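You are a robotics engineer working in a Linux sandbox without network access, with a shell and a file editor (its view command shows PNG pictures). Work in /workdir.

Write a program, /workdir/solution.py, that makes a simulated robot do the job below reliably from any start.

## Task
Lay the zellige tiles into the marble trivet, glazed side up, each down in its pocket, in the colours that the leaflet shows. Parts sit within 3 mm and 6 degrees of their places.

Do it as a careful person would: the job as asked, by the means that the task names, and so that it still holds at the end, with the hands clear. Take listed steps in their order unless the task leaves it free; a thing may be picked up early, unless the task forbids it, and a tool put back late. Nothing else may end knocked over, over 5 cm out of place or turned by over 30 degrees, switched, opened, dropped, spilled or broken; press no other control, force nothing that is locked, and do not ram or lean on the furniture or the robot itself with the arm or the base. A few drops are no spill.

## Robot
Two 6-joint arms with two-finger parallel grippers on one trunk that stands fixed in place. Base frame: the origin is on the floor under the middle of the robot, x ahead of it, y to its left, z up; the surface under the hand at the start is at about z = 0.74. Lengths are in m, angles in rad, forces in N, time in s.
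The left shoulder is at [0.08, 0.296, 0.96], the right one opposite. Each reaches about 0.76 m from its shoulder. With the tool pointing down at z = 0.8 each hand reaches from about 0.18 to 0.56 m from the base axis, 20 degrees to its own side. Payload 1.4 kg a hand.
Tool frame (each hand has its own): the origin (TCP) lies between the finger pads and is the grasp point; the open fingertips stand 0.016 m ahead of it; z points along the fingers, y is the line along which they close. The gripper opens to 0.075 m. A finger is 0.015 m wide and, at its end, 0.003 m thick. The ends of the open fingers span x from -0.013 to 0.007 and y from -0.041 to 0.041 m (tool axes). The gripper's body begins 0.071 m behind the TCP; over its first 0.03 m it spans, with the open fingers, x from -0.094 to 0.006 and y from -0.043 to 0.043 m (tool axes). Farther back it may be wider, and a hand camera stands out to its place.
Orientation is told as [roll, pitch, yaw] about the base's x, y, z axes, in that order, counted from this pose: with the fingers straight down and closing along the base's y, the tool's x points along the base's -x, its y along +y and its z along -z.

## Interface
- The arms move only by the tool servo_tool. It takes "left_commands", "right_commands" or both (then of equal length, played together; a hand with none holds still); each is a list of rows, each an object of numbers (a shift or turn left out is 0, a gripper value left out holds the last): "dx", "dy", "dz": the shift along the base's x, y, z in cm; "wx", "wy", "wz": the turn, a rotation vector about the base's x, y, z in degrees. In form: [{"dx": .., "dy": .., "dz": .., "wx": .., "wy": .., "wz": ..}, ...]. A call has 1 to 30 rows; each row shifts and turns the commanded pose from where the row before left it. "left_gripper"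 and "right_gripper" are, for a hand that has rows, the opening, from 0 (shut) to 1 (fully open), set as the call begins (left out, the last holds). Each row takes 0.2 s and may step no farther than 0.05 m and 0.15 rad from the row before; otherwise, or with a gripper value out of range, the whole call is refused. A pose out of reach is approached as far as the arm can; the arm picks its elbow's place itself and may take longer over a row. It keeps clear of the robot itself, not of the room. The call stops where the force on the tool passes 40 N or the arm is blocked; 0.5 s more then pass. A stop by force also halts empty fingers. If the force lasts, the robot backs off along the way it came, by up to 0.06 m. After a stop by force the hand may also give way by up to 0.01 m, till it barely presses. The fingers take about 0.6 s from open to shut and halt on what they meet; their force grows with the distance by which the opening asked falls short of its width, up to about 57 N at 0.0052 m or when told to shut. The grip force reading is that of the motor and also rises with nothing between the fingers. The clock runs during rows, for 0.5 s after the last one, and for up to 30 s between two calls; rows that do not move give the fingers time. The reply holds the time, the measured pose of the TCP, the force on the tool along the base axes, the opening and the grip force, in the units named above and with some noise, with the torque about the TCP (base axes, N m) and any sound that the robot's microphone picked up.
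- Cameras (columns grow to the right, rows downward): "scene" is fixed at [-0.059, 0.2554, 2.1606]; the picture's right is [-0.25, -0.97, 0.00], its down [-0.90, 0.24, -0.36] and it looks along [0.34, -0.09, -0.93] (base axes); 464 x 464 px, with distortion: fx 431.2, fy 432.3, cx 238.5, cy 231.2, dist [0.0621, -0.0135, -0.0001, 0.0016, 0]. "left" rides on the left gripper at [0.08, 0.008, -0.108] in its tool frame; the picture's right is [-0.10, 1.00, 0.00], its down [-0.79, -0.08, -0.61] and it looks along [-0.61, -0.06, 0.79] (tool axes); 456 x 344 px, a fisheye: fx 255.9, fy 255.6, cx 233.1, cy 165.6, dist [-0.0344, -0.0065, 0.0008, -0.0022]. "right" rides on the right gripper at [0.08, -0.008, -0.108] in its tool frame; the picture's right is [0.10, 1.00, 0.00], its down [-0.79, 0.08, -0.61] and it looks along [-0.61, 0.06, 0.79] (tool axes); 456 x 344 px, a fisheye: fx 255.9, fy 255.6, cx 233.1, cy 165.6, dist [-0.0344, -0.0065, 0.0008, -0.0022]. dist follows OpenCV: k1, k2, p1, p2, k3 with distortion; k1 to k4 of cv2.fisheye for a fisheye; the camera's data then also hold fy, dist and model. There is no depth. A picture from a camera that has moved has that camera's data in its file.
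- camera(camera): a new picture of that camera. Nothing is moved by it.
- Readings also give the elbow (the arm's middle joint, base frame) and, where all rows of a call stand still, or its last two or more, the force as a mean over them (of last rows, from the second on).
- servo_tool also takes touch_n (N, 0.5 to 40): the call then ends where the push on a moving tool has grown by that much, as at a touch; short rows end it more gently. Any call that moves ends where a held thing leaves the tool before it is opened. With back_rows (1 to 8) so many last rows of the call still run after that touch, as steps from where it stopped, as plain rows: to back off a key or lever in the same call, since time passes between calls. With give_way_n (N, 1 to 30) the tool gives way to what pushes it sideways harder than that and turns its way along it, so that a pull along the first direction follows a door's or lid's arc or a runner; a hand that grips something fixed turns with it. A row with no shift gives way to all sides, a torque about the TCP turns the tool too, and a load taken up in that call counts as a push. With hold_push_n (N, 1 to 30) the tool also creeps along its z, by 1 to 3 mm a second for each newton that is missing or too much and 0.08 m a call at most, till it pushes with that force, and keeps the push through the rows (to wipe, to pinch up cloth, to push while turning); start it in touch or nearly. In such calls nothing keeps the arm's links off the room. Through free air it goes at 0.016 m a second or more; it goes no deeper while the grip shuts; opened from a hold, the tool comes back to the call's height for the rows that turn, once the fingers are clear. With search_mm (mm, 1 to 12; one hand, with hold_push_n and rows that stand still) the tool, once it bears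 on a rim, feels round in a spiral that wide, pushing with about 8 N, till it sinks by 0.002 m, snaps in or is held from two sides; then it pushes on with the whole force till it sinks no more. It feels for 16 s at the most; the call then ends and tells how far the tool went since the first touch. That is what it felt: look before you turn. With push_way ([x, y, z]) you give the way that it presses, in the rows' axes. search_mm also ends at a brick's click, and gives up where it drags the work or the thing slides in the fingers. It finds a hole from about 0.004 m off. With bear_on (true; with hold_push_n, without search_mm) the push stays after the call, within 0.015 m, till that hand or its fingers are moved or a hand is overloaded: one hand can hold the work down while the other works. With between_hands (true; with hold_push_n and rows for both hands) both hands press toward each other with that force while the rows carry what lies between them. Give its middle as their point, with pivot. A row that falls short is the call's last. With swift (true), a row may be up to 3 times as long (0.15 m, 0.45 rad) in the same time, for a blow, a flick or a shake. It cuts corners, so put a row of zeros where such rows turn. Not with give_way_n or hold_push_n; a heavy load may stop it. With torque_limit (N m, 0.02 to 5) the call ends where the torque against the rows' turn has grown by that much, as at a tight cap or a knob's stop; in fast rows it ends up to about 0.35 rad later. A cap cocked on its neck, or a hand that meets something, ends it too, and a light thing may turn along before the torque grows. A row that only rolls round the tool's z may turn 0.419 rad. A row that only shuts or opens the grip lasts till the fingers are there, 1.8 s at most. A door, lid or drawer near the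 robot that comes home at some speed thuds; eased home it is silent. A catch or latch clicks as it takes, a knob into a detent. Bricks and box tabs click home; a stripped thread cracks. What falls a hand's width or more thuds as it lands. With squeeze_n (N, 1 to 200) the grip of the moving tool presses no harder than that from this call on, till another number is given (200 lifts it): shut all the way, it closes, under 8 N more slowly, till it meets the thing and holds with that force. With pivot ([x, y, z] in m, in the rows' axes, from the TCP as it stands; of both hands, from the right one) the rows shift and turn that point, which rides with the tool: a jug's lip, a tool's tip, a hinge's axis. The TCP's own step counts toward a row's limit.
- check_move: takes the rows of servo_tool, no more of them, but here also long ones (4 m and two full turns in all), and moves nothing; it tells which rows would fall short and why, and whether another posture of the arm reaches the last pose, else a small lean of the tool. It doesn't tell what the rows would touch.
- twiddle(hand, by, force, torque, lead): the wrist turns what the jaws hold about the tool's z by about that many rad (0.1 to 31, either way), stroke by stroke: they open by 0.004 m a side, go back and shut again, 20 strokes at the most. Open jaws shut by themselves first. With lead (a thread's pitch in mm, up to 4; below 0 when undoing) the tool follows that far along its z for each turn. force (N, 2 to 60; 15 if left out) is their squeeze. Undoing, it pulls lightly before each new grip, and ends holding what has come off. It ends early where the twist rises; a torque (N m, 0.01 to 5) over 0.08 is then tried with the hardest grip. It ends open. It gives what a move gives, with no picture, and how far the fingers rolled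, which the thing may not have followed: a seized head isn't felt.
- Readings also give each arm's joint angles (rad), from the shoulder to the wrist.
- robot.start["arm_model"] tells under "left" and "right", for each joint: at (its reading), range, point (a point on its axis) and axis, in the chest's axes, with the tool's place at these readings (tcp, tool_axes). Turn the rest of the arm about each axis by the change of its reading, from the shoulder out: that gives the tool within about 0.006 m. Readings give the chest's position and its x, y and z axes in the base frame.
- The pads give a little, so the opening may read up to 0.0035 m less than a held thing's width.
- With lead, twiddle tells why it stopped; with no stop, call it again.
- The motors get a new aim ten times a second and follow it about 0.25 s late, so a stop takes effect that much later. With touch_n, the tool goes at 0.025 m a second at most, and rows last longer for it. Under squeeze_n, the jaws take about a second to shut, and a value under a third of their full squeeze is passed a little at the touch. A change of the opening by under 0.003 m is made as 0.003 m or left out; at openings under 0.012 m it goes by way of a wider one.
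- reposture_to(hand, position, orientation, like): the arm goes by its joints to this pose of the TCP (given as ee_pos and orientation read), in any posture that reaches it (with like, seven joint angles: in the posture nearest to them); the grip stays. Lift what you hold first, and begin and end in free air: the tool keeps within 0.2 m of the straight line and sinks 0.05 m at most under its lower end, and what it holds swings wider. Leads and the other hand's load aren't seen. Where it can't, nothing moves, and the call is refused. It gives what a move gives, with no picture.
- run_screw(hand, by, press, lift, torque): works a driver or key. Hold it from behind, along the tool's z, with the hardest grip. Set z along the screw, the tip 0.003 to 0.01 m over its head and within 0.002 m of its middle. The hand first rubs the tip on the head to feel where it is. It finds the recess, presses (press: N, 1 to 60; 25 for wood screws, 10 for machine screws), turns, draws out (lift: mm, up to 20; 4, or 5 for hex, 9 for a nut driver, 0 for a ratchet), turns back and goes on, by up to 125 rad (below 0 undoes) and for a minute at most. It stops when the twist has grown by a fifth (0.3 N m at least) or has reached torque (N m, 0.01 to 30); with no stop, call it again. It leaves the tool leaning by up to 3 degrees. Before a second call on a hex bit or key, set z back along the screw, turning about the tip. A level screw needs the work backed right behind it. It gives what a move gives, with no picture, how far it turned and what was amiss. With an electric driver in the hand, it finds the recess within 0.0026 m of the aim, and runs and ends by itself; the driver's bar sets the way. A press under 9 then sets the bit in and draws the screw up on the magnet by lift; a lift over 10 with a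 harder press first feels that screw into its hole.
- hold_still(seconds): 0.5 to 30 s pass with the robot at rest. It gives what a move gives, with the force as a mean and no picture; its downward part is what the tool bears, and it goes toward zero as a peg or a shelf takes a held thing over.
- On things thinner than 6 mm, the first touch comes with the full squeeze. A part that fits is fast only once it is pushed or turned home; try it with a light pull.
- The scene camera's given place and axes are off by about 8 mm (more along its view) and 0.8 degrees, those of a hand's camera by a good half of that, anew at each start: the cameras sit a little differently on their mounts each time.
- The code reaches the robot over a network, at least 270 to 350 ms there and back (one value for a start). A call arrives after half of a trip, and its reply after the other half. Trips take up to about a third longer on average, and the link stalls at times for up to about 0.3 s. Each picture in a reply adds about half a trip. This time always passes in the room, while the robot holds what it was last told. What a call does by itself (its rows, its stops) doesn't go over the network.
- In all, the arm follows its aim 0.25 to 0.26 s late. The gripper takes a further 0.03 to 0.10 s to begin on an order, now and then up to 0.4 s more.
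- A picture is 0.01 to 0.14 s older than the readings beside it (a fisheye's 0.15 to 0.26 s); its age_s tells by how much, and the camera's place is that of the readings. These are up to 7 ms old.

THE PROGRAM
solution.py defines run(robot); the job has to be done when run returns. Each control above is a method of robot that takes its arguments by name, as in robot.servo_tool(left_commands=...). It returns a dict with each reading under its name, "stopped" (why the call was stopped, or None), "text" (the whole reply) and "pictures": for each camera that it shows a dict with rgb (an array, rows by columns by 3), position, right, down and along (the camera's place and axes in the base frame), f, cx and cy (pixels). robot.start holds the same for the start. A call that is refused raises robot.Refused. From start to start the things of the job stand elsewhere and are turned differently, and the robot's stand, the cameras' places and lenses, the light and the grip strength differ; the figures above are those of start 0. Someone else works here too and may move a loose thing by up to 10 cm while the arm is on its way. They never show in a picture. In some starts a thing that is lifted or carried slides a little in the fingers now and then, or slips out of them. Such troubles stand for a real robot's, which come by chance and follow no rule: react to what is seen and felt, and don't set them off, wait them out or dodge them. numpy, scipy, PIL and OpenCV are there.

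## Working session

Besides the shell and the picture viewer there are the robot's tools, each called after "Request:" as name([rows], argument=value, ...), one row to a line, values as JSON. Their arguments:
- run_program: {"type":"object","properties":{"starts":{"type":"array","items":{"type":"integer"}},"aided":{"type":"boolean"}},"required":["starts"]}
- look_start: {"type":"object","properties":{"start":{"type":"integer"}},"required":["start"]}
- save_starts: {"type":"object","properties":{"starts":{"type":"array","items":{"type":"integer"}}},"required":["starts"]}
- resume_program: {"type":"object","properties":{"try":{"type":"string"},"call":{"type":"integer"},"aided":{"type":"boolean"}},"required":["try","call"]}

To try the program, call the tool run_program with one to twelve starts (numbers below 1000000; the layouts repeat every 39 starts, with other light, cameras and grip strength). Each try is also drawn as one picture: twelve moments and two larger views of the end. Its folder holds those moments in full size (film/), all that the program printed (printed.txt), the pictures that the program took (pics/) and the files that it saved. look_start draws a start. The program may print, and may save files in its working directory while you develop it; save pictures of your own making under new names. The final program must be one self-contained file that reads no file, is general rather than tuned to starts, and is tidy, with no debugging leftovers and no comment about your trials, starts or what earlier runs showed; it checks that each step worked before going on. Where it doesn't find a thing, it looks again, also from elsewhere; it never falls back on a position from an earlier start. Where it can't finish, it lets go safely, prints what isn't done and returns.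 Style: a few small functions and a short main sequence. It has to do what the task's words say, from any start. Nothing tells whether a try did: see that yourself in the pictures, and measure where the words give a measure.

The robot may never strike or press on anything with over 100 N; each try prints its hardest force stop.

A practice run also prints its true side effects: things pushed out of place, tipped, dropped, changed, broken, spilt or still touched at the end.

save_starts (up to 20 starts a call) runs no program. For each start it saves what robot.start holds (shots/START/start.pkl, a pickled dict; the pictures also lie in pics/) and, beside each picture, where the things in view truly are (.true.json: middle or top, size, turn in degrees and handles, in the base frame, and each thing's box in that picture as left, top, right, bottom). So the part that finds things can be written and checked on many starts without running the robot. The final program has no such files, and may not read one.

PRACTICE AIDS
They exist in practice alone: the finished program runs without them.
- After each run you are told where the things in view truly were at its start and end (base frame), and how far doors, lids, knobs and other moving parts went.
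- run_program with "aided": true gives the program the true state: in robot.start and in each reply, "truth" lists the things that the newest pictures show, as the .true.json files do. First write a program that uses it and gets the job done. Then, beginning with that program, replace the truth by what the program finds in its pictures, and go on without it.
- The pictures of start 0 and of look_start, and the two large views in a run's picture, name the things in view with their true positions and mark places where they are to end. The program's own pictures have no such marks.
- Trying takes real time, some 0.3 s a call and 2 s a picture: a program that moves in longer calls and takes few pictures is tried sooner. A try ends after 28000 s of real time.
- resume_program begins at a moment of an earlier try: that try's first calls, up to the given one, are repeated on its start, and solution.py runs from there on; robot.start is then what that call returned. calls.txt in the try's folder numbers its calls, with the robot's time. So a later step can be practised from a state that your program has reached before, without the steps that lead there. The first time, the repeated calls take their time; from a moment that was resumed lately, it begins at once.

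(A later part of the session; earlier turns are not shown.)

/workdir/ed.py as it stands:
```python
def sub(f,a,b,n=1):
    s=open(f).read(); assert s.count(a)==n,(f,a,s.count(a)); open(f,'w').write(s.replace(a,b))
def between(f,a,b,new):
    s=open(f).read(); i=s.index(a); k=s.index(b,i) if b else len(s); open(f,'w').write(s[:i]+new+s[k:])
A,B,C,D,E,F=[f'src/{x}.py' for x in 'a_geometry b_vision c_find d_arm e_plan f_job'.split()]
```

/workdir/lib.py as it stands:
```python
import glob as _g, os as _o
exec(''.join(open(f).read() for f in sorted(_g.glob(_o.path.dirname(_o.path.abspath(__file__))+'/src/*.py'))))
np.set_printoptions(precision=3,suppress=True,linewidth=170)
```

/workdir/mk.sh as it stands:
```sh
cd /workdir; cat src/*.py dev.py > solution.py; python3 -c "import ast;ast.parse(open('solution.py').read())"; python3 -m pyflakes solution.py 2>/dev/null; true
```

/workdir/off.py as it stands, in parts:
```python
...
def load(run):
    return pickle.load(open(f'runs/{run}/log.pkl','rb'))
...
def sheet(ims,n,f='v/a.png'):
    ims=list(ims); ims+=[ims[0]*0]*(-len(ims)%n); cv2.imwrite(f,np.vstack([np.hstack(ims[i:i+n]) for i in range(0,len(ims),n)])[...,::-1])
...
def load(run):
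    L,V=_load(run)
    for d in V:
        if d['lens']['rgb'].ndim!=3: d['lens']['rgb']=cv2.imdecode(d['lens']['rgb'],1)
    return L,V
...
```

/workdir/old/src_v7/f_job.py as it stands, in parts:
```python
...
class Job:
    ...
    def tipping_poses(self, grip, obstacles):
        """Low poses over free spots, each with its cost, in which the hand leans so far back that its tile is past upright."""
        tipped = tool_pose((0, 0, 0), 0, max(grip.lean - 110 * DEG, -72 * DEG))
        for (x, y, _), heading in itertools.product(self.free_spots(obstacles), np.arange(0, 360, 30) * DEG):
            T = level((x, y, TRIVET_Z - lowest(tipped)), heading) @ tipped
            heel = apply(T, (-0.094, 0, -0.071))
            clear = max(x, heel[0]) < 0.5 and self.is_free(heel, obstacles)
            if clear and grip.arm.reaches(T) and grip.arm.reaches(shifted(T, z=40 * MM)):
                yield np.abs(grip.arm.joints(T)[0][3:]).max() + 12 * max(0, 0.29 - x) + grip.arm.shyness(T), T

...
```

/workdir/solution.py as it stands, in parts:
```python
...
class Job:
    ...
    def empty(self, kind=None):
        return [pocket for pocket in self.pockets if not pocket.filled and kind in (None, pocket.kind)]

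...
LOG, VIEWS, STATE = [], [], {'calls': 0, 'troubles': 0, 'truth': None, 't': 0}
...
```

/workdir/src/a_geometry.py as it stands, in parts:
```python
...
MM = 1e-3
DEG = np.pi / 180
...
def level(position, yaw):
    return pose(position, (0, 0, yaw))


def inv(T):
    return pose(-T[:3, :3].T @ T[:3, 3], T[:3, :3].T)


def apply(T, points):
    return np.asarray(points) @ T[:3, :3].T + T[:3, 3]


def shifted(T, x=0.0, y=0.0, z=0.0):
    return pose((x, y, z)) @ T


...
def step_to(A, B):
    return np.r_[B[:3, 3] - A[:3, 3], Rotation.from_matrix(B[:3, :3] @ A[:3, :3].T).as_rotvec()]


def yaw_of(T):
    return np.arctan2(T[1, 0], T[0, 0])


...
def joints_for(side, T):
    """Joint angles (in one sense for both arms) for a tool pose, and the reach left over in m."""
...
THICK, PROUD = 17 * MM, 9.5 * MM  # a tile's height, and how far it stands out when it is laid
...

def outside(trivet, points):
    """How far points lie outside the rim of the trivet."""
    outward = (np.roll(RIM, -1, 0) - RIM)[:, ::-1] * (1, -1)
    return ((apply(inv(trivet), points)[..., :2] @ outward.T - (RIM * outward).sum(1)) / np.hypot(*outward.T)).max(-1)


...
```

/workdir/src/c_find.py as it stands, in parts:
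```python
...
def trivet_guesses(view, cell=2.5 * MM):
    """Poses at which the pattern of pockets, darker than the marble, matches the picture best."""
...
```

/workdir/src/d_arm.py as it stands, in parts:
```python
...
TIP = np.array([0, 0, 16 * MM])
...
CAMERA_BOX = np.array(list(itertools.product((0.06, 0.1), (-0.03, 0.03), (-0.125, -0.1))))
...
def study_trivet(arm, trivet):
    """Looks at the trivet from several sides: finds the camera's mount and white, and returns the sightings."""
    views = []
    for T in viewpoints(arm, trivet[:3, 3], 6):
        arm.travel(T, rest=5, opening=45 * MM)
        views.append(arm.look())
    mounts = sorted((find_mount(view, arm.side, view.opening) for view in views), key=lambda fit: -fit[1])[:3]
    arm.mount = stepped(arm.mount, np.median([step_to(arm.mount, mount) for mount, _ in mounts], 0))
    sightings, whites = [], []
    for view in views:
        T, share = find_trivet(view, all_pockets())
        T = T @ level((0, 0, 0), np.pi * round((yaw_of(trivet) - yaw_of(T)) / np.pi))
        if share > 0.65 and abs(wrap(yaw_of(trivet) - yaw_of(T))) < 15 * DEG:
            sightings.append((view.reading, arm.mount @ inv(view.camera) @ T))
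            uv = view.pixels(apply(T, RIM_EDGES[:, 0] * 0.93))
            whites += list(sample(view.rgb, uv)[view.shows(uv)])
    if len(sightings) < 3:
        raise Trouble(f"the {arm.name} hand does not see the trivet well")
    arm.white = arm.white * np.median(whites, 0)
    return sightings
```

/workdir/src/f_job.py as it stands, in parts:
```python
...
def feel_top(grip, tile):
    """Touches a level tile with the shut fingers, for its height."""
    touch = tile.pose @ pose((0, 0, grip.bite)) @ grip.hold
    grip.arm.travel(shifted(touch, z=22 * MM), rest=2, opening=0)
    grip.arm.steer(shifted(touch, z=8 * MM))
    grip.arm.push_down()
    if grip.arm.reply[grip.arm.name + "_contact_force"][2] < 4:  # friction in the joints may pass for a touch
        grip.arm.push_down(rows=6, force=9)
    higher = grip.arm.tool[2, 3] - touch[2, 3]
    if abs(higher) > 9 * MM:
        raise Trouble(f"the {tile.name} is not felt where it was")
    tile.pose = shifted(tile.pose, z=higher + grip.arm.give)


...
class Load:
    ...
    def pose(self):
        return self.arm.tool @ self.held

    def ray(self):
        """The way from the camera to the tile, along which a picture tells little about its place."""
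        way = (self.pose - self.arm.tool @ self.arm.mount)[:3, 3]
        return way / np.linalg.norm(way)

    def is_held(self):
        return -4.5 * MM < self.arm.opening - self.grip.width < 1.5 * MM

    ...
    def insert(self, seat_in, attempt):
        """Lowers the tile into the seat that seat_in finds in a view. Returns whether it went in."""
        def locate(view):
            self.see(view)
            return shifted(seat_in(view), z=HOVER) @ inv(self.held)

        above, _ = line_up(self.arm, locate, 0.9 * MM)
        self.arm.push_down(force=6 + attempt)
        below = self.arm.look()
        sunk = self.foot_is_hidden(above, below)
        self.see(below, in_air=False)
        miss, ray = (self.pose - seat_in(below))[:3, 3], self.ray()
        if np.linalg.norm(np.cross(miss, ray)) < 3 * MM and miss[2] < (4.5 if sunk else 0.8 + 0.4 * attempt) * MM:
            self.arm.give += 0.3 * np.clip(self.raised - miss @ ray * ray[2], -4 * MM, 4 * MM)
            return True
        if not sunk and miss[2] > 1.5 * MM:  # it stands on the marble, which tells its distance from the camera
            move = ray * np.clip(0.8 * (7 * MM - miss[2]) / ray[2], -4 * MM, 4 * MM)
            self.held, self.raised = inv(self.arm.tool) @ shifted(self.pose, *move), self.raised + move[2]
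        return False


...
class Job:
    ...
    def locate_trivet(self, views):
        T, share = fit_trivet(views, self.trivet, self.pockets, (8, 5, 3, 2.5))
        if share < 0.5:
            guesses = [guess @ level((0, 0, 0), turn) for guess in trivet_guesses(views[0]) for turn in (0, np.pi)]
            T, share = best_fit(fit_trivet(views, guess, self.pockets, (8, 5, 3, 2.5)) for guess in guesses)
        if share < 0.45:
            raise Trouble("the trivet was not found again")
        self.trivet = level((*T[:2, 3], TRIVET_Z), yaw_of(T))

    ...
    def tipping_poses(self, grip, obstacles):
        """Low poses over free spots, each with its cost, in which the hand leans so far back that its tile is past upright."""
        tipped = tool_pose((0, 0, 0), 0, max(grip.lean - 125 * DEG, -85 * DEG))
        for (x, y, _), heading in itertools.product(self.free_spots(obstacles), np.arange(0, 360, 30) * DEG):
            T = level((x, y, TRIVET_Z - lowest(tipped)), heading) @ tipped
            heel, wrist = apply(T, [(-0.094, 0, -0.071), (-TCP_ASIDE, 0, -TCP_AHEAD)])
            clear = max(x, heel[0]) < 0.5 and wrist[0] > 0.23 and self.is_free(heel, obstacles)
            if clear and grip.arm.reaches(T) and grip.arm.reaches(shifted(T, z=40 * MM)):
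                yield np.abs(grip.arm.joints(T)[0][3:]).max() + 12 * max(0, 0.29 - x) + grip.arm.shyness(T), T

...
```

```bash
cd /workdir && cat > m3.py <<'E'
from off import *
import sys
run=sys.argv[1]; a,b=map(int,sys.argv[2:4])
M=pickle.load(open(f'runs/{run}/moves.pkl','rb'))
for m in M:
    if a<=m['call']<=b: print(m['call'],'LR'[m['side']<0],m['n'],m['who'][1],'tip',apply(m['tool'],TIP)*1e3,'aim-tool',step_to(m['tool'],m['aim'])*U,'F',np.array(m['force']),'q',(joints_for(m['side'],m['reading'])[0]/DEG),'dq',(joints_for(m['side'],m['told'])[0]-joints_for(m['side'],m['reading'])[0])/DEG,'low %.0f'%(1e3*apply(m['tool'],CAMERA_BOX)[:,2].min()))
E
python3 m3.py 031_start24 732 740; python3 m3.py 031_start24 775 800; python3 - <<'E'
from off import *
L,V=load('031_start24')
ims=[V[k]['lens']['rgb'] for k in (212,226,227,228)]
sheet(ims,2)
E
```

```text
732 L 4 travel tip [ 310.8 -134.9  783.2] aim-tool [ 0.9 -1.5 -0.8 -0.5  0.3  0.1] F [-0.6  0.2  1.8] q [-58.3  35.8 112.3 -14.8  -5.6   6.2] dq [ 0.2  0.4 -0.1 -0.6 -0.4 -0.3] low 793
733 L 3 steer tip [ 312.1 -136.5  768.9] aim-tool [ 0.4 -1.4 -1.2 -0.9  0.5  0.1] F [-1.   2.2  2.5] q [-58.2  38.4 112.2 -17.4  -5.7   6.1] dq [ 0.2  3.6  0.3 -4.4 -0.7 -0.6] low 778
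734 L 0 push_down tip [ 317.9 -147.4  758.4] aim-tool [-5.2  8.8 10.   2.2  2.   0.4] F [ 0.3 -0.7  3.2] q [-58.2  41.7 112.3 -24.2  -6.2   6. ] dq [ 0.2  0.3  0.2  2.4 -0.2 -0.5] low 758
735 L 0 push_down tip [ 321.7 -154.8  754.6] aim-tool [-8.7 16.1  1.   4.4  3.   0.6] F [0.1 0.4 6.2] q [-58.1  43.6 112.2 -28.4  -6.6   6. ] dq [ 0.1 -1.6  0.3  6.6  0.2 -0.5] low 748
736 L 2 rise tip [ 314.8 -144.   758.6] aim-tool [-2.1  5.9 11.1  1.4  1.1  0.7] F [ 1.5 -2.3 -0.7] q [-58.1  41.1 112.4 -22.5  -6.7   6. ] dq [ 0.1 -2.6 -0.   4.3  0.3 -0.5] low 762
737 L 0 pick tip [ 312.5 -139.9  755.9] aim-tool [ 0.1  2.  13.5  0.3  0.5  0.5] F [ 2.3 -3.1 -2.4] q [-58.1  40.9 112.5 -21.3  -6.5   5.9] dq [ 0.2 -2.4 -0.2  3.1  0.  -0.4] low 762
738 L 7 approach tip [ 310.1 -134.7  761.6] aim-tool [ 1.5  0.3 12.1 -0.4 -0.2  0.6] F [0.1 1.  1.9] q [-58.1  39.3 112.2 -17.6  -6.2   5.8] dq [ 0.1 -2.   0.1  1.4  0.3 -0.4] low 772
740 L 1 let_go tip [ 310.2 -134.2  761.4] aim-tool [ 1.3 -0.2 15.3 -0.3 -0.2  0.6] F [ 0.6 -2.1 -0.3] q [-58.   39.3 112.3 -17.8  -6.3   5.8] dq [ 0.  -2.4 -0.1  2.1  0.4 -0.3] low 772
775 L 10 travel tip [ 304.7 -114.7  785.8] aim-tool [ 0.6 -2.4 -0.1 -0.7 -0.4 -0.5] F [-1.4  1.7  2.1] q [-57.2  32.4 117.4 -15.9  -6.8   6.7] dq [-0.   0.3  0.1 -1.2 -0.3  0.3] low 796
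776 L 3 steer tip [ 305.2 -117.2  771.9] aim-tool [ 0.7 -2.4 -0.2 -0.6 -0.3 -0.6] F [-0.6  1.1  1.8] q [-57.3  35.  118.1 -20.1  -7.    6.9] dq [ 0.1  3.1  0.1 -3.8 -0.5  0.4] low 780
777 L 0 push_down tip [ 312.  -128.4  760.5] aim-tool [-5.8  8.3 12.   2.6  1.5 -0.3] F [-1.   0.8  6.3] q [-57.3  38.8 118.2 -27.7  -7.3   7. ] dq [-0.  -0.8  0.   3.8 -0.2  0.4] low 759
778 L 2 rise tip [ 307.5 -121.4  767.3] aim-tool [-1.4  1.8  8.4  0.7  0.3 -0.4] F [ 1.7 -2.8 -2.7] q [-57.3  36.4 118.3 -23.1  -7.3   7. ] dq [ 0.  -1.7 -0.3  2.8 -0.2  0.4] low 772
779 L 0 pick tip [ 306.2 -118.9  765.7] aim-tool [-0.1 -0.5  9.9 -0.  -0.2 -0.4] F [ 0.2  0.2 -1.9] q [-57.2  36.3 118.2 -22.1  -7.3   7. ] dq [ 0.  -1.6 -0.3  1.9 -0.2  0.4] low 772
780 L 7 approach tip [ 304.5 -115.7  768.6] aim-tool [ 0.6 -1.9  7.8 -0.4 -0.5 -0.4] F [-0.5  0.2  1.5] q [-57.2  35.4 117.9 -19.7  -7.3   7. ] dq [-0.1 -1.1 -0.2  0.7 -0.1  0.4] low 778
782 L 7 approach tip [ 306.8 -123.5  767.2] aim-tool [ 1.5 -1.5  7.4 -0.4 -0.3  0.7] F [-0.4  0.2  3.3] q [-57.7  36.7 116.4 -20.1  -6.6   6.7] dq [-0.1 -1.  -0.1  0.6  0.6 -0.6] low 776
784 L 4 sink tip [ 306.5 -123.5  751.9] aim-tool [ 1.7 -1.4  8.2 -0.4 -0.3  0.7] F [-0.8  1.2  1.8] q [-57.8  39.3 116.5 -22.8  -6.5   6.7] dq [-0.1 -1.2 -0.   0.6  0.6 -0.5] low 760
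785 L 0 pick tip [ 306.9 -123.6  751.9] aim-tool [ 1.4 -1.3  8.2 -0.4 -0.3  0.6] F [-0.5  2.   1.2] q [-57.8  39.3 116.5 -22.9  -6.5   6.6] dq [-0.1 -1.2 -0.   0.7  0.5 -0.5] low 760
786 L 3 rise tip [ 309.7 -127.3  795.9] aim-tool [-1.3  2.2  9.2  0.5  0.3  0.6] F [-0.6 -0.3 -3.1] q [-57.6  32.5 115.5 -16.2  -6.5   6.7] dq [-0.1 -1.7 -0.3  2.6  0.5 -0.4] low 801
787 L 24 travel tip [621.2   6.8 802.8] aim-tool [-2.5  1.5  3.7  0.1  0.8  0.6] F [-5.3  3.2 -0.2] q [-28.8  58.1  65.9   8.6   6.2  -5.2] dq [ 0.  -0.6 -0.3  1.7  0.2 -0.6] low 809
788 L 5 travel tip [676.1  47.3 784.9] aim-tool [ 0.  -0.5  6.8 -0.2 -0.   0.5] F [ 1.2 -0.4  0.9] q [-23.5  70.6  44.9  18.    6.6  -5.7] dq [-0.1 -0.5 -0.4  0.9  0.2 -0.5] low 794
789 L 7 approach tip [674.6  47.5 779.2] aim-tool [ 1.5 -1.3  6.2 -0.2 -0.4  0.7] F [-0.2  0.2  1.2] q [-23.5  70.9  45.5  17.4   6.5  -6.1] dq [-0.2 -0.3 -0.7  0.5  0.6 -0.7] low 789
791 L 7 approach tip [675.2  45.2 777.6] aim-tool [ 1.1 -1.1  5.8 -0.1 -0.5  0.5] F [-1.2  1.1  2.2] q [-23.8  71.5  44.7  17.5   7.1  -6.6] dq [-0.2 -0.4 -0.2  0.2  0.6 -0.4] low 787
793 L 7 approach tip [673.1  46.2 776.4] aim-tool [ 2.  -1.4  6.9 -0.1 -0.5  0.2] F [-0.2  0.1  1.1] q [-23.9  70.9  46.   16.9   7.3  -6.6] dq [-0.1  1.9 -0.1 -2.3  0.3 -0.1] low 786
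795 L 0 push_down tip [675.5  45.2 764.9] aim-tool [-0.4 -0.5 18.5  0.1 -0.1  0.1] F [-6.   2.7 10.4] q [-23.9  72.5  45.8  15.1   7.3  -6.6] dq [-0.1  0.3  0.2 -0.5  0.2 -0.1] low 773
797 L 1 let_go tip [677.3  44.9 766.3] aim-tool [-2.   0.  -1.9  0.3  0.4  0.1] F [-6.7  2.8  3.2] q [-23.8  72.5  45.8  14.6   7.3  -6.6] dq [-0.1  0.   0.1  0.4  0.2 -0.1] low 773
798 L 3 rise tip [676.4  45.5 798.8] aim-tool [-1.1 -0.6  6.2  0.1  0.2  0.1] F [ 4.6 -1.3 -1.8] q [-23.8  69.5  44.1  19.6   7.3  -6.5] dq [-0.1 -0.5 -0.6  1.3  0.2 -0.2] low 807
800 L 24 travel tip [424.5 431.9 886.6] aim-tool [-3.  -2.   1.1 -0.6  1.2 -0.6] F [-4.2 -0.6 -0.5] q [14.9 29.1 85.3 57.5  6.7 18.9] dq [-0.1  0.4 -0.8  1.7 -0.3  0.4] low 988
```

View /workdir/v/a.png

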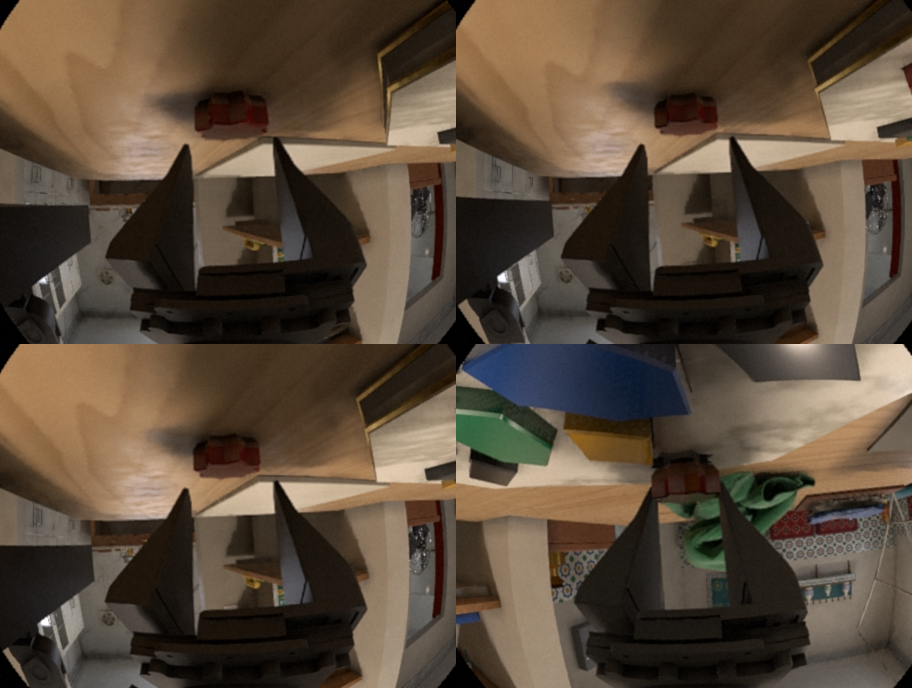

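```bash
cd /workdir && cat > t4.py <<'E'
from off import *
import glob,collections
D=collections.defaultdict(list)
for f in sorted(glob.glob('runs/029*/moves.pkl')+glob.glob('runs/03*/moves.pkl')):
    M=pickle.load(open(f,'rb'))
    for i,m in enumerate(M):
        if m['who'][1:4]==['steer','g','feel_top']:
            k=i+1
            while k+1<len(M) and 'push_down' in M[k+1]['who'][:2]: k+=1
            a,b=m['tool'],M[k]['tool']; lean=round(np.arcsin(-a[2,0])/DEG/4)*4; way=-a[:3,0]*(1,1,0); way/=np.linalg.norm(way)
            d=(apply(b,TIP)-apply(a,TIP))*1e3; D[lean].append((d@way,np.cross(way,d)[2],d[2]))
for k in sorted(D): x=np.array(D[k]); print(k,len(x),x.mean(0),x.std(0),x.max(0))
E
python3 t4.py
```

```text
-12 1 [ -1.1  -0.2 -10.1] [0. 0. 0.] [ -1.1  -0.2 -10.1]
-8 1 [-0.   1.2 -7.9] [0. 0. 0.] [-0.   1.2 -7.9]
0 8 [-0.5  0.4 -7.5] [0.6 0.5 1.5] [ 0.2  1.5 -4.9]
8 69 [-0.1  0.  -8.6] [0.5 0.4 2.6] [ 1.3  1.4 -0.1]
12 38 [-0.3  0.  -8.6] [0.4 0.5 3.7] [ 0.3  0.9 -0.8]
20 55 [ 0.1  0.  -7.9] [0.6 0.5 1.7] [ 1.6  1.2 -2.9]
28 38 [ 0.9  0.4 -7.6] [1.  0.9 1.6] [ 3.8  2.2 -3.5]
32 24 [ 1.2  0.  -7.3] [0.8 0.9 1.6] [ 2.7  2.2 -4.7]
36 24 [ 4.2  0.2 -7.1] [2.1 0.8 2. ] [ 7.2  2.2 -3.7]
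40 4 [ 4.7 -0.8 -8.2] [2.1 1.  1.9] [ 6.5  0.7 -6. ]
44 1 [ 20.6   1.9 -14.3] [0. 0. 0.] [ 20.6   1.9 -14.3]
48 1 [ 13.    2.1 -11.4] [0. 0. 0.] [ 13.    2.1 -11.4]
```

```bash
cd /workdir && python3 - <<'E'
from ed import *
sub(A,'''def outside(trivet, points):''','''def facing_as(trivet, other):
    """Of the two poses in which the trivet looks the same, the one that is turned more like the other."""
    return trivet @ level((0, 0, 0), np.pi * round((yaw_of(other) - yaw_of(trivet)) / np.pi))


def outside(trivet, points):''')
sub(D,'''        T = T @ level((0, 0, 0), np.pi * round((yaw_of(trivet) - yaw_of(T)) / np.pi))
''','''        T = facing_as(T, trivet)
''')
sub(F,'''[guess @ level((0, 0, 0), turn) for guess in trivet_guesses(views[0]) for turn in (0, np.pi)]''','''[facing_as(guess, self.trivet) for guess in trivet_guesses(views[0])]''')
sub(F,'''max(grip.lean - 125 * DEG, -85 * DEG))''','''max(grip.lean - 110 * DEG, -72 * DEG))''')
sub(F,'wrist[0] > 0.23','wrist[0] > 0.215')
sub(F,'''    touch = tile.pose @ pose((0, 0, grip.bite)) @ grip.hold
''','''    touch = tile.pose @ pose((0, 0, grip.bite)) @ grip.hold
    touch[:2, 3] += 33 * MM * max(0, grip.lean - 0.5) * touch[:2, 0]  # fingers that lean far slide ahead as they bear
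''')
sub(F,'''    def is_held(self):''','''    def overreach(self):
        """How far above its seat the tile is when the fingers come down on the marble."""
        return max(0, 7 * MM * np.sin(abs(self.grip.lean)) - apply(inv(self.held), TIP)[2] - PROUD)

    def is_held(self):''')
between(F,'''        miss, ray = (self.pose - seat_in(below))''','''        return False
''','''        miss, ray, overreach = (self.pose - seat_in(below))[:3, 3], self.ray(), self.overreach()
        miss[2] -= overreach
        if np.linalg.norm(np.cross(miss, ray)) < 3 * MM and miss[2] < (4.5 if sunk else 1 + 0.4 * attempt) * MM:
            self.arm.give += 0.3 * np.clip(self.raised - miss @ ray * ray[2], -4 * MM, 4 * MM)
            return True
        if not sunk and miss[2] > 1.5 * MM:  # it stands on the marble, which tells its distance from the camera
            move = ray * np.clip(0.8 * (7 * MM - overreach - miss[2]) / ray[2], -4 * MM, 4 * MM)
            self.held, self.raised = inv(self.arm.tool) @ shifted(self.pose, *move), self.raised + move[2]
''')
E
sed -i 's/^FLIPS = .*/FLIPS = []/; s/^MAX_TROUBLES = .*/MAX_TROUBLES = 40/' dev.py; sh mk.sh; sed -n 225,245p runs/029_start32/calls.txt | cut -c1-150; grep -n "DROP\|TROUBLE\|^survey" runs/029_start32/trace.txt | cut -c1-150 | head -20
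```

```text
225 566.0 s servo_tool
226 567.2 s servo_tool
227 568.6 s servo_tool
228 571.0 s servo_tool
229 571.2 s camera
230 573.4 s servo_tool
231 575.8 s servo_tool
232 577.4 s servo_tool
233 583.0 s servo_tool
234 585.0 s servo_tool
235 586.9 s servo_tool
236 589.2 s servo_tool
237 591.0 s servo_tool
238 592.0 s reposture_to
239 593.4 s servo_tool
240 594.4 s reposture_to
241 600.0 s servo_tool
242 603.2 s servo_tool
243 603.5 s camera
244 607.8 s servo_tool
245 608.1 s camera
7:survey: loose 19 laid 0 trivet [521.5  15.3 760. ] y-179 t0 call 62 v13
124:   DROP at [499.1  24.  820.9] y-30 t1
125:!! TROUBLE dropped on purpose call 236
131:survey: loose 15 laid 3 trivet [471.2   8.8 760. ] y-155 t0 call 266 v65
156:!! TROUBLE stopped in row 4 (right hand): the held thing left the tool; the commanded pose is now the measured one call 284
160:survey: loose 15 laid 3 trivet [471.9   9.7 760. ] y-155 t0 call 314 v81
193:!! TROUBLE no loose blue petal was found call 340
199:survey: loose 14 laid 4 trivet [472.3   8.9 760. ] y-156 t0 call 371 v99
214:!! TROUBLE no loose blue petal was found call 371
220:survey: loose 13 laid 4 trivet [472.2   8.4 760. ] y-156 t0 call 401 v111
234:!! TROUBLE no loose blue petal was found call 401
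239:survey: loose 15 laid 4 trivet [471.7   9.4 760. ] y-155 t0 call 431 v123
256:!! TROUBLE the blue petal is not where it seemed to be call 435
262:survey: loose 14 laid 4 trivet [472.    8.8 760. ] y-156 t0 call 465 v136
277:!! TROUBLE no loose blue petal was found call 465
283:survey: loose 14 laid 4 trivet [472.5   8.8 760. ] y-156 t0 call 495 v148
298:!! TROUBLE no loose blue petal was found call 495
302:survey: loose 14 laid 4 trivet [471.7   9.  760. ] y-155 t0 call 525 v160
317:!! TROUBLE no loose blue petal was found call 525
323:survey: loose 14 laid 4 trivet [471.1   8.1 760. ] y-156 t0 call 555 v172
```

```bash
cd /workdir && sh mk.sh && cat >> solution.py <<'E'
_adv2 = Job.advance
def _advance2(job, kind):
    if STATE['calls'] > 420 or kind == ('petal', 'green') and not job.empty(('petal', 'blue')): raise RuntimeError('enough')
    _adv2(job, kind)
Job.advance = _advance2
E
```

```text
(no output)
```

Request:
resume_program(try="029_start32", call=339, aided=true)

```text
start 32: the program ran to its end; ended at 1378 s after 210 calls; force stops 0; side effects: none; picture: runs/032_start32/film.png
truly, at the start (base frame, m): marble trivet middle [0.508, 0.011, 0.75], turned -179.0 degrees; large star tile middle [0.461, 0.357, 0.756], turned 102.0 degrees; petal tile middle [0.397, 0.5, 0.756], turned -93.0 degrees; diamond tile middle [0.352, 0.421, 0.752], turned -67.0 degrees; petal tile middle [0.533, 0.5, 0.756], turned -90.0 degrees; diamond tile middle [0.524, -0.373, 0.756], turned 6.0 degrees; petal tile middle [0.397, 0.3, 0.756], turned -87.0 degrees; diamond tile middle [0.477, -0.255, 0.756], turned 117.0 degrees; petal tile middle [0.514, 0.27, 0.756], turned -180.0 degrees; diamond tile middle [0.473, 0.474, 0.756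], turned 147.0 degrees; petal tile middle [0.465, -0.34, 0.756], turned -93.0 degrees; diamond tile middle [0.465, -0.44, 0.756], turned -90.0 degrees; petal tile middle [0.533, -0.24, 0.756], turned -90.0 degrees; diamond tile middle [0.269, 0.305, 0.748], turned 117.0 degrees; petal tile middle [0.298, -0.332, 0.748], turned 61.0 degrees; diamond tile middle [0.534, 0.354, 0.756], turned 81.0 degrees
truly, at the end (base frame, m): marble trivet middle [0.461, 0.006, 0.75], turned -156.0 degrees; large star tile middle [0.461, 0.006, 0.761], turned 71.0 degrees; petal tile middle [0.505, 0.051, 0.761], turned -134.0 degrees; diamond tile middle [0.352, 0.422, 0.752], turned -67.0 degrees; petal tile middle [0.533, 0.5, 0.756], turned -90.0 degrees; diamond tile middle [0.524, -0.373, 0.756], turned 6.0 degrees; petal tile middle [0.415, 0.05, 0.761], turned -42.0 degrees; diamond tile middle [0.477, -0.255, 0.756], turned 117.0 degrees; petal tile middle [0.514, 0.27, 0.756], turned -180.0 degrees; diamond tile middle [0.473, 0.474, 0.756], turned 147.0 degrees; petal tile middle [0.417, -0.04, 0.761], turned 47.0 degrees; diamond tile middle [0.465, -0.44, 0.756], turned -90.0 degrees; petal tile middle [0.533, -0.24, 0.756], turned -90.0 degrees; diamond tile middle [0.269, 0.305, 0.748], turned 117.0 degrees; petal tile middle [0.507, -0.038, 0.761], turned 137.0 degrees; diamond tile middle [0.534, 0.354, 0.756], turned 81.0 degrees
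Looking again: a tile lay upside down
Looking again: left hand out of reach, approached as far as the arm can: row 2 (row 2: the arm would meet the robot's body; short by 0.003 m and 0.0 rad)
mpty(('petal', 'blue')): raise RuntimeError('enough')
                                                                                                ^^^^^^^^^^^^^^^^^^^^^^^^^^^^
RuntimeError: enough
```

```bash
cd /workdir && grep -v '^       \|^    trivet\|^    locate\|^    see\|^    offset' runs/032_start32/trace.txt | cut -c1-190 | head -50; python3 m3.py 032_start32 95 118 | cut -c1-200
```

```text
bearings [472.2   9.3 760. ] y25 t0 [array([ 1.5,  0.4,  0.6, -2.1, -3.1, -1.9,  1.6,  4.1,  1. ,  0.3, -0.7]), array([ 0.5,  0.7, -0.2, -3.2,  0.8,  0.7, -1.6, -4.1,  1.3, -0.4, -0.8])]
survey: loose 19 laid 0 trivet [472.7   8.5 760. ] y25 t0 call 67 v13
  study v25 bare overturned petal 0.69 [526.7  59.  778.1] y121 t0 
t=1072 call 82 left lean 38 w30 bare overturned petal [526.7  59.  778.1] y-59 t0
   felt -2.8 F 8.1
   lined 2 el1.52 [-6.   1.6  5.6 -0.8] [ 0.6  0.3 -0.4 -0.3]
   width 29.0 held [-0.4  0.   0.5]
   turned over bare overturned petal [233.3  87.4 879.2] y60 t72 [ 281.4 -381.4  940.1] y-1 t0
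!! TROUBLE a tile lay upside down call 101
survey: loose 15 laid 4 trivet [472.2   7.9 760. ] y24 t0 call 131 v32
  study v44 blue petal 0.87 [242.8 108.9 757.5] y56 t0  err[ 8.8 -0.1  1. ] tilt 0/0
t=1199 call 134 left lean 0 w30 blue petal [242.8 108.9 757.5] y-124 t0
!! TROUBLE left hand out of reach, approached as far as the arm can: row 2 (row 2: the arm would meet the robot's body; short by 0.003 m and 0.0 rad) call 139
survey: loose 15 laid 4 trivet [471.8   8.8 760. ] y24 t0 call 171 v45
  study v57 blue petal 0.88 [242.7 109.8 756.6] y56 t0  err[8.7 0.8 0.1] tilt 0/0
t=1302 call 174 left lean -10 w30 blue petal [242.7 109.8 756.6] y56 t0
   felt -0.7 F 0.6
   lined 1 el2.37 [-0.   1.5  2.6  0.8]
   width 29.2 held [1.6 0.  0. ]
    -> blue petal at 22.5 degrees [515.4  55.6 769.5] y-133 t0
   lined 7 el0.89 [-2.8 -1.9  3.3 -0.3] [-1.3  0.6 -1.   0. ] [ 0.5 -1.2 -0.9 -0. ] [ 2.2  0.9  2.9 -0. ] [ 1.1  1.6  0.2 -0.3] [ 0.1  2.4 -0.9 -0.2] [ 0.4 -0.8 -0.3 -0.2]
   insert True [ 0.3  0.1 -1.1  0.2  0.1 -0. ] sunk True give 0.9 raised 0.0 bite 7.2 F [-2.3  0.4  7.1] w29.2
Traceback (most recent call last):
  File "solution.py", line 1578, in run
    try: _run(Counted(robot))
  File "solution.py", line 1469, in run
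    job.work()
    ~~~~~~~~^^
  File "solution.py", line 1459, in work
    self.advance(pockets[0].kind)
    ~~~~~~~~~~~~^^^^^^^^^^^^^^^^^
  File "solution.py", line 1611, in _advance2
    if STATE['calls'] > 420 or kind == ('petal', 'green') and not job.empty(('petal', 'blue')): raise RuntimeError('enough')
RuntimeError: enough

95 L 0 pick tip [532.9  53.9 767.1] aim-tool [ 2.5 -1.2 -0.2 -0.1 -0.   0.3] F [-1.4  1.   3.1] q [-24.7  48.1  88.3  12.4 -18.2  31.4] dq [-0.   0.5 -0.7  0.1  0.1 -0.4] low 796
96 L 3 rise tip [536.   53.2 799.6] aim-tool [-0.5 -0.5  5.4  0.1  0.4  0.3] F [ 0.3  0.3 -3. ] q [-24.6  44.7  86.3  17.2 -18.3  31.4] dq [-0.1 -0.4 -0.8  1.5  0.1 -0.3] low 828
97 L 24 travel tip [235.6  78.3 848.7] aim-tool [ 1.6 -2.   5.9 -0.4  2.2  1.4] F [-1.  -1.2  0.8] q [-17.6  38.6 119.4  51.8 -55.8 -33.9] dq [ 0.1  0.1 -0.2  1.2 -1.5 -1.2] low 942
98 L 6 travel tip [218.7  77.5 857.6] aim-tool [ 3.5 -2.   4.6 -0.5  1.1  1. ] F [-2.  -0.4  0.8] q [-16.4  41.9 124.9  54.1 -62.7 -45.4] dq [-0.  -0.1 -0.3  0.8 -1.2 -0.8] low 952
99 L 6 steer tip [223.3  76.4 824.5] aim-tool [ 2.6 -3.   2.8 -0.6  0.1  0.9] F [-1.   0.4  1.8] q [-16.2  50.5 122.2  49.9 -63.9 -45.7] dq [-0.3 -0.6  0.4 -1.3 -1.3 -1.5] low 916
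100 L 0 turn_over tip [223.9  75.5 825. ] aim-tool [ 2.  -2.2  2.3 -0.6 -0.3  0.6] F [ 1.3  0.5 -0.9] q [-16.2  50.5 122.4  49.5 -64.3 -46.4] dq [-0.3 -0.5  0.2 -0.9 -0.9 -0.8] low 916
101 L 4 rise tip [225.8  74.2 874.3] aim-tool [ 0.2 -0.9  5.5 -0.2  1.2  0.6] F [ 1.9  0.9 -2.1] q [-16.3  39.7 124.2  56.9 -64.3 -46.4] dq [-0.1 -0.7  0.2  1.  -0.8 -0.6] low 967
102 L 1 rise tip [225.6  74.4 875. ] aim-tool [ 0.4 -1.1  4.8 -0.3  0.7  0.7] F [ 1.6  0.3 -2.6] q [-16.3  39.7 124.1  57.5 -64.3 -46.3] dq [-0.1 -0.7  0.4  0.4 -0.9 -0.7] low 967
104 R 1 rise tip [ 280.6 -381.3  924.7] aim-tool [-0.5  1.2 -0.7  0.2  0.3  0.5] F [-0.2  0.1 -0.2] q [-16.7   1.8 112.5  69.   -0.7 -16.4] dq [ 0.2  0.1  0.1  0.1  0.1 -0.3] low 1040
106 L 24 travel tip [304.7 322.1 891.7] aim-tool [-2.3  3.8  2.8  0.6  0.1 -1.1] F [ 0.6 -1.3 -1.2] q [ 16.3  23.3 101.7  75.5 -16.5   7.5] dq [ 0.2 -0.3 -0.4  1.   1.   1.1] low 1002
107 L 14 travel tip [265.4 490.6 924.3] aim-tool [ 1.8  4.2 -0.1  0.7 -0.3 -0.6] F [-0.7 -1.  -1.5] q [32.6 18.1 95.4 77.3  8.3 35. ] dq [ 0.1  0.2 -0.3 -0.5  0.5  0.6] low 1049
109 L 12 travel tip [417.2 497.5 886.6] aim-tool [ 2.6 -2.4 -2.6 -0.2 -0.4  0.3] F [-3.6 -1.8 -0.8] q [24.2 41.4 66.1 74.6  3.5 27.8] dq [-0.3  0.1  0.4 -0.7 -0.3 -0.5] low 1003
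111 L 11 travel tip [556.1 498.9 878.8] aim-tool [-1.  -3.7 -4.  -0.9  0.2  0.4] F [-1.2  0.1  0. ] q [20.3 58.6 36.6 69.3 -2.9 23.3] dq [-0.1 -0.3  1.4 -0.6 -0.6 -0.7] low 957
113 L 18 travel tip [555.1 174.4 875.4] aim-tool [-0.1  0.5 -0.5  0.3  0.3  0.6] F [-6.4  1.5 -1.2] q [-16.5  49.5  53.9  60.4   6.9 -12. ] dq [-0.   0.4 -0.7  0.6  0.3 -0.5] low 954
115 L 9 travel tip [421.6 177.1 885.3] aim-tool [-1.4 -2.  -1.3 -0.4  0.8  0.5] F [-5.   1.5 -0.8] q [-19.1  35.1  76.3  69.6   3.2 -15.3] dq [-0.   0.5 -0.3  0.5 -0.6 -0.5] low 1000
117 L 11 travel tip [271.1 175.3 924.1] aim-tool [-3.8 -0.2  0.1 -0.3  0.3  0.4] F [ 2.9 -0.9  0.4] q [-25.9  12.4 102.3  75.9  -1.1 -21.8] dq [-0.  -0.6  0.8 -0.  -0.5 -0.4] low 1048
```

```bash
cd /workdir; ls runs | awk -F_ '$1>=23{print $2}' | sort | uniq -c | sort -k2.6n | tr '\n' ' '; echo; cat lf.py; ls shots | wc -l; ls shots/0 shots/0/pics; ls v | head -50
```

```text
      1 start0       1 start11       1 start28       1 start30       1 start37       1 start38       1 start7       2 start15       2 start32       2 start9       3 start10       3 start24       3 start3       3 start33       5 start21 
from off import *
import glob,sys
ims=[]
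for run in ['023_start0','023_start3','023_start10','023_start11','023_start28','017_start14','017_start21','017_start31','017_start37','017_start38','019_start25','017_start30']:
    try: L,V=load(run)
    except Exception as e: print(run,e); continue
    sv=[l for l in L if l['kind']=='survey']
    if not sv: continue
    vs=[V[i] for i in sv[0]['views']]
    # choose the view with most white in upper half
    c=[vs[k] for k in (1,2,7,8)]
    best=max(c,key=lambda d:((d['lens']['rgb'][:170].min(2)>0.72*d['white'].min())&(np.ptp(d['lens']['rgb'][:170]/d['white'],axis=2)<0.15)).sum())
    im=np.clip(best['lens']['rgb']/best['white']*230,0,255).astype(np.uint8)[:260]
    im=np.ascontiguousarray(im); cv2.putText(im,run,(5,15),0,.5,(255,0,0),1)
    ims.append(im)
sheet(ims,3)
39
shots/0:
pics
start.pkl

shots/0/pics:
000_left.json
000_left.png
000_left.true.json
000_right.json
000_right.png
000_right.true.json
000_scene.json
000_scene.png
000_scene.true.json
a.png
b.png
g0.png
g1.png
g2.png
g3.png
g4.png
g5.png
g6.png
h0.png
h1.png
h2.png
h3.png
s0.png
s1.png
s2.png
s3.png
```

```bash
cd /workdir && python3 - <<'E'
import cv2,numpy as np
ims=[]
for s in range(39):
    im=cv2.imread(f'shots/{s}/pics/000_scene.png')[90:330,40:440]
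    im=np.ascontiguousarray(im); cv2.putText(im,str(s),(5,15),0,.5,(0,0,255),1); ims.append(im)
ims.append(ims[0]*0)
cv2.imwrite('v/a.png',np.vstack([np.hstack(ims[i:i+5]) for i in range(0,40,5)]))
E
python3 lf.py; cp v/a.png v/b.png;  python3 - <<'E'
import cv2,numpy as np
ims=[]
for s in range(39):
    im=cv2.imread(f'/workdir/shots/{s}/pics/000_scene.png')[90:330,40:440]
    im=np.ascontiguousarray(im); cv2.putText(im,str(s),(5,15),0,.5,(0,0,255),1); ims.append(im)
ims.append(ims[0]*0)
cv2.imwrite('/workdir/v/a.png',np.vstack([np.hstack(ims[i:i+5]) for i in range(0,40,5)]))
E
```

```text
(no output)
```

View /workdir/v/b.png

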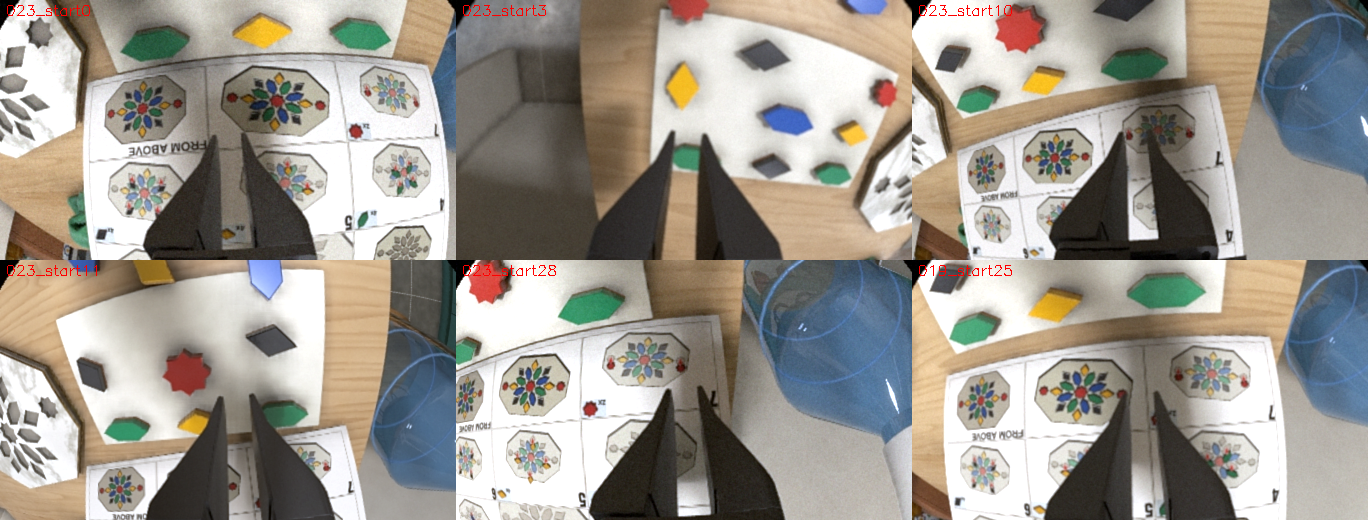

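```bash
cd /workdir && python3 - <<'E'
import cv2,numpy as np
im=cv2.imread('v/b.png')
cs=[(145,108),(275,100),(1060,155),(535,385),(985,400),(1085,395),(120,490),(985,175)]
ims=[cv2.resize(im[max(0,y-45):y+45,x-65:x+65] if y+45<=im.shape[0] else np.pad(im[y-45:,x-65:x+65],((0,y+45-im.shape[0]),(0,0),(0,0))),None,fx=3,fy=3,interpolation=cv2.INTER_CUBIC) for x,y in cs]
cv2.imwrite('v/a.png',np.vstack([np.hstack(ims[:4]),np.hstack(ims[4:])]))
E
```

```text
(no output)
```

View /workdir/v/a.png

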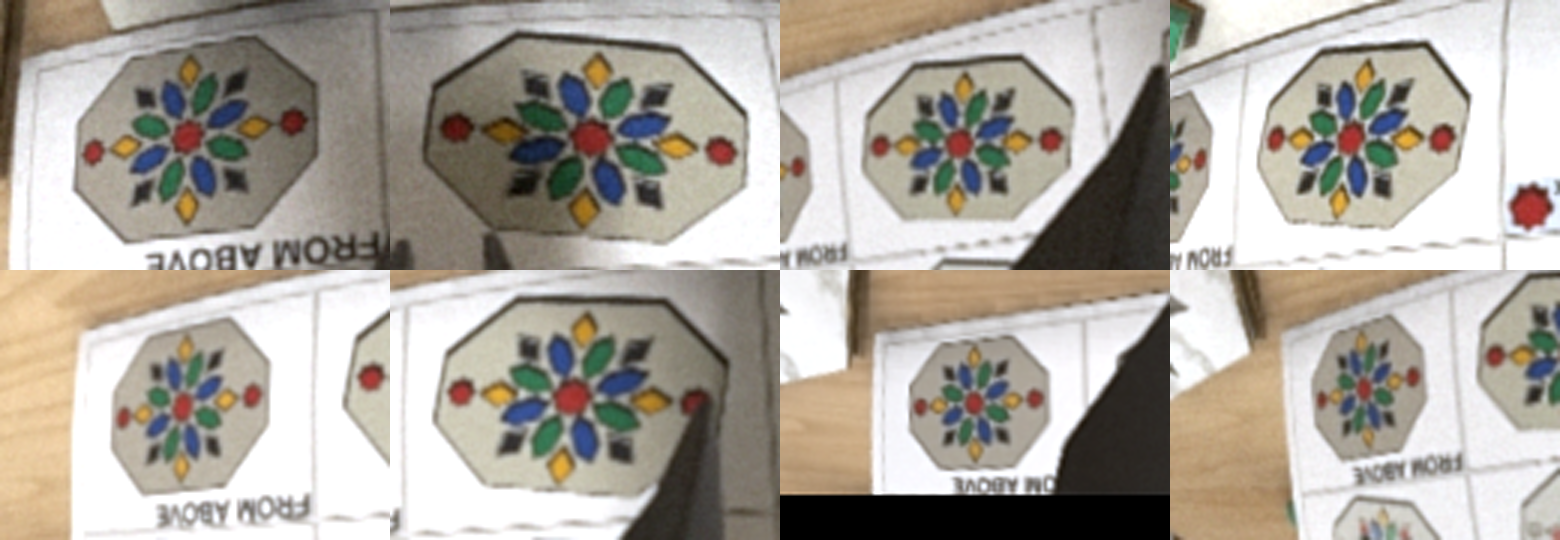

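```bash
cd /workdir && sh mk.sh && cp -r src old/src_v8
```

```text
(no output)
```

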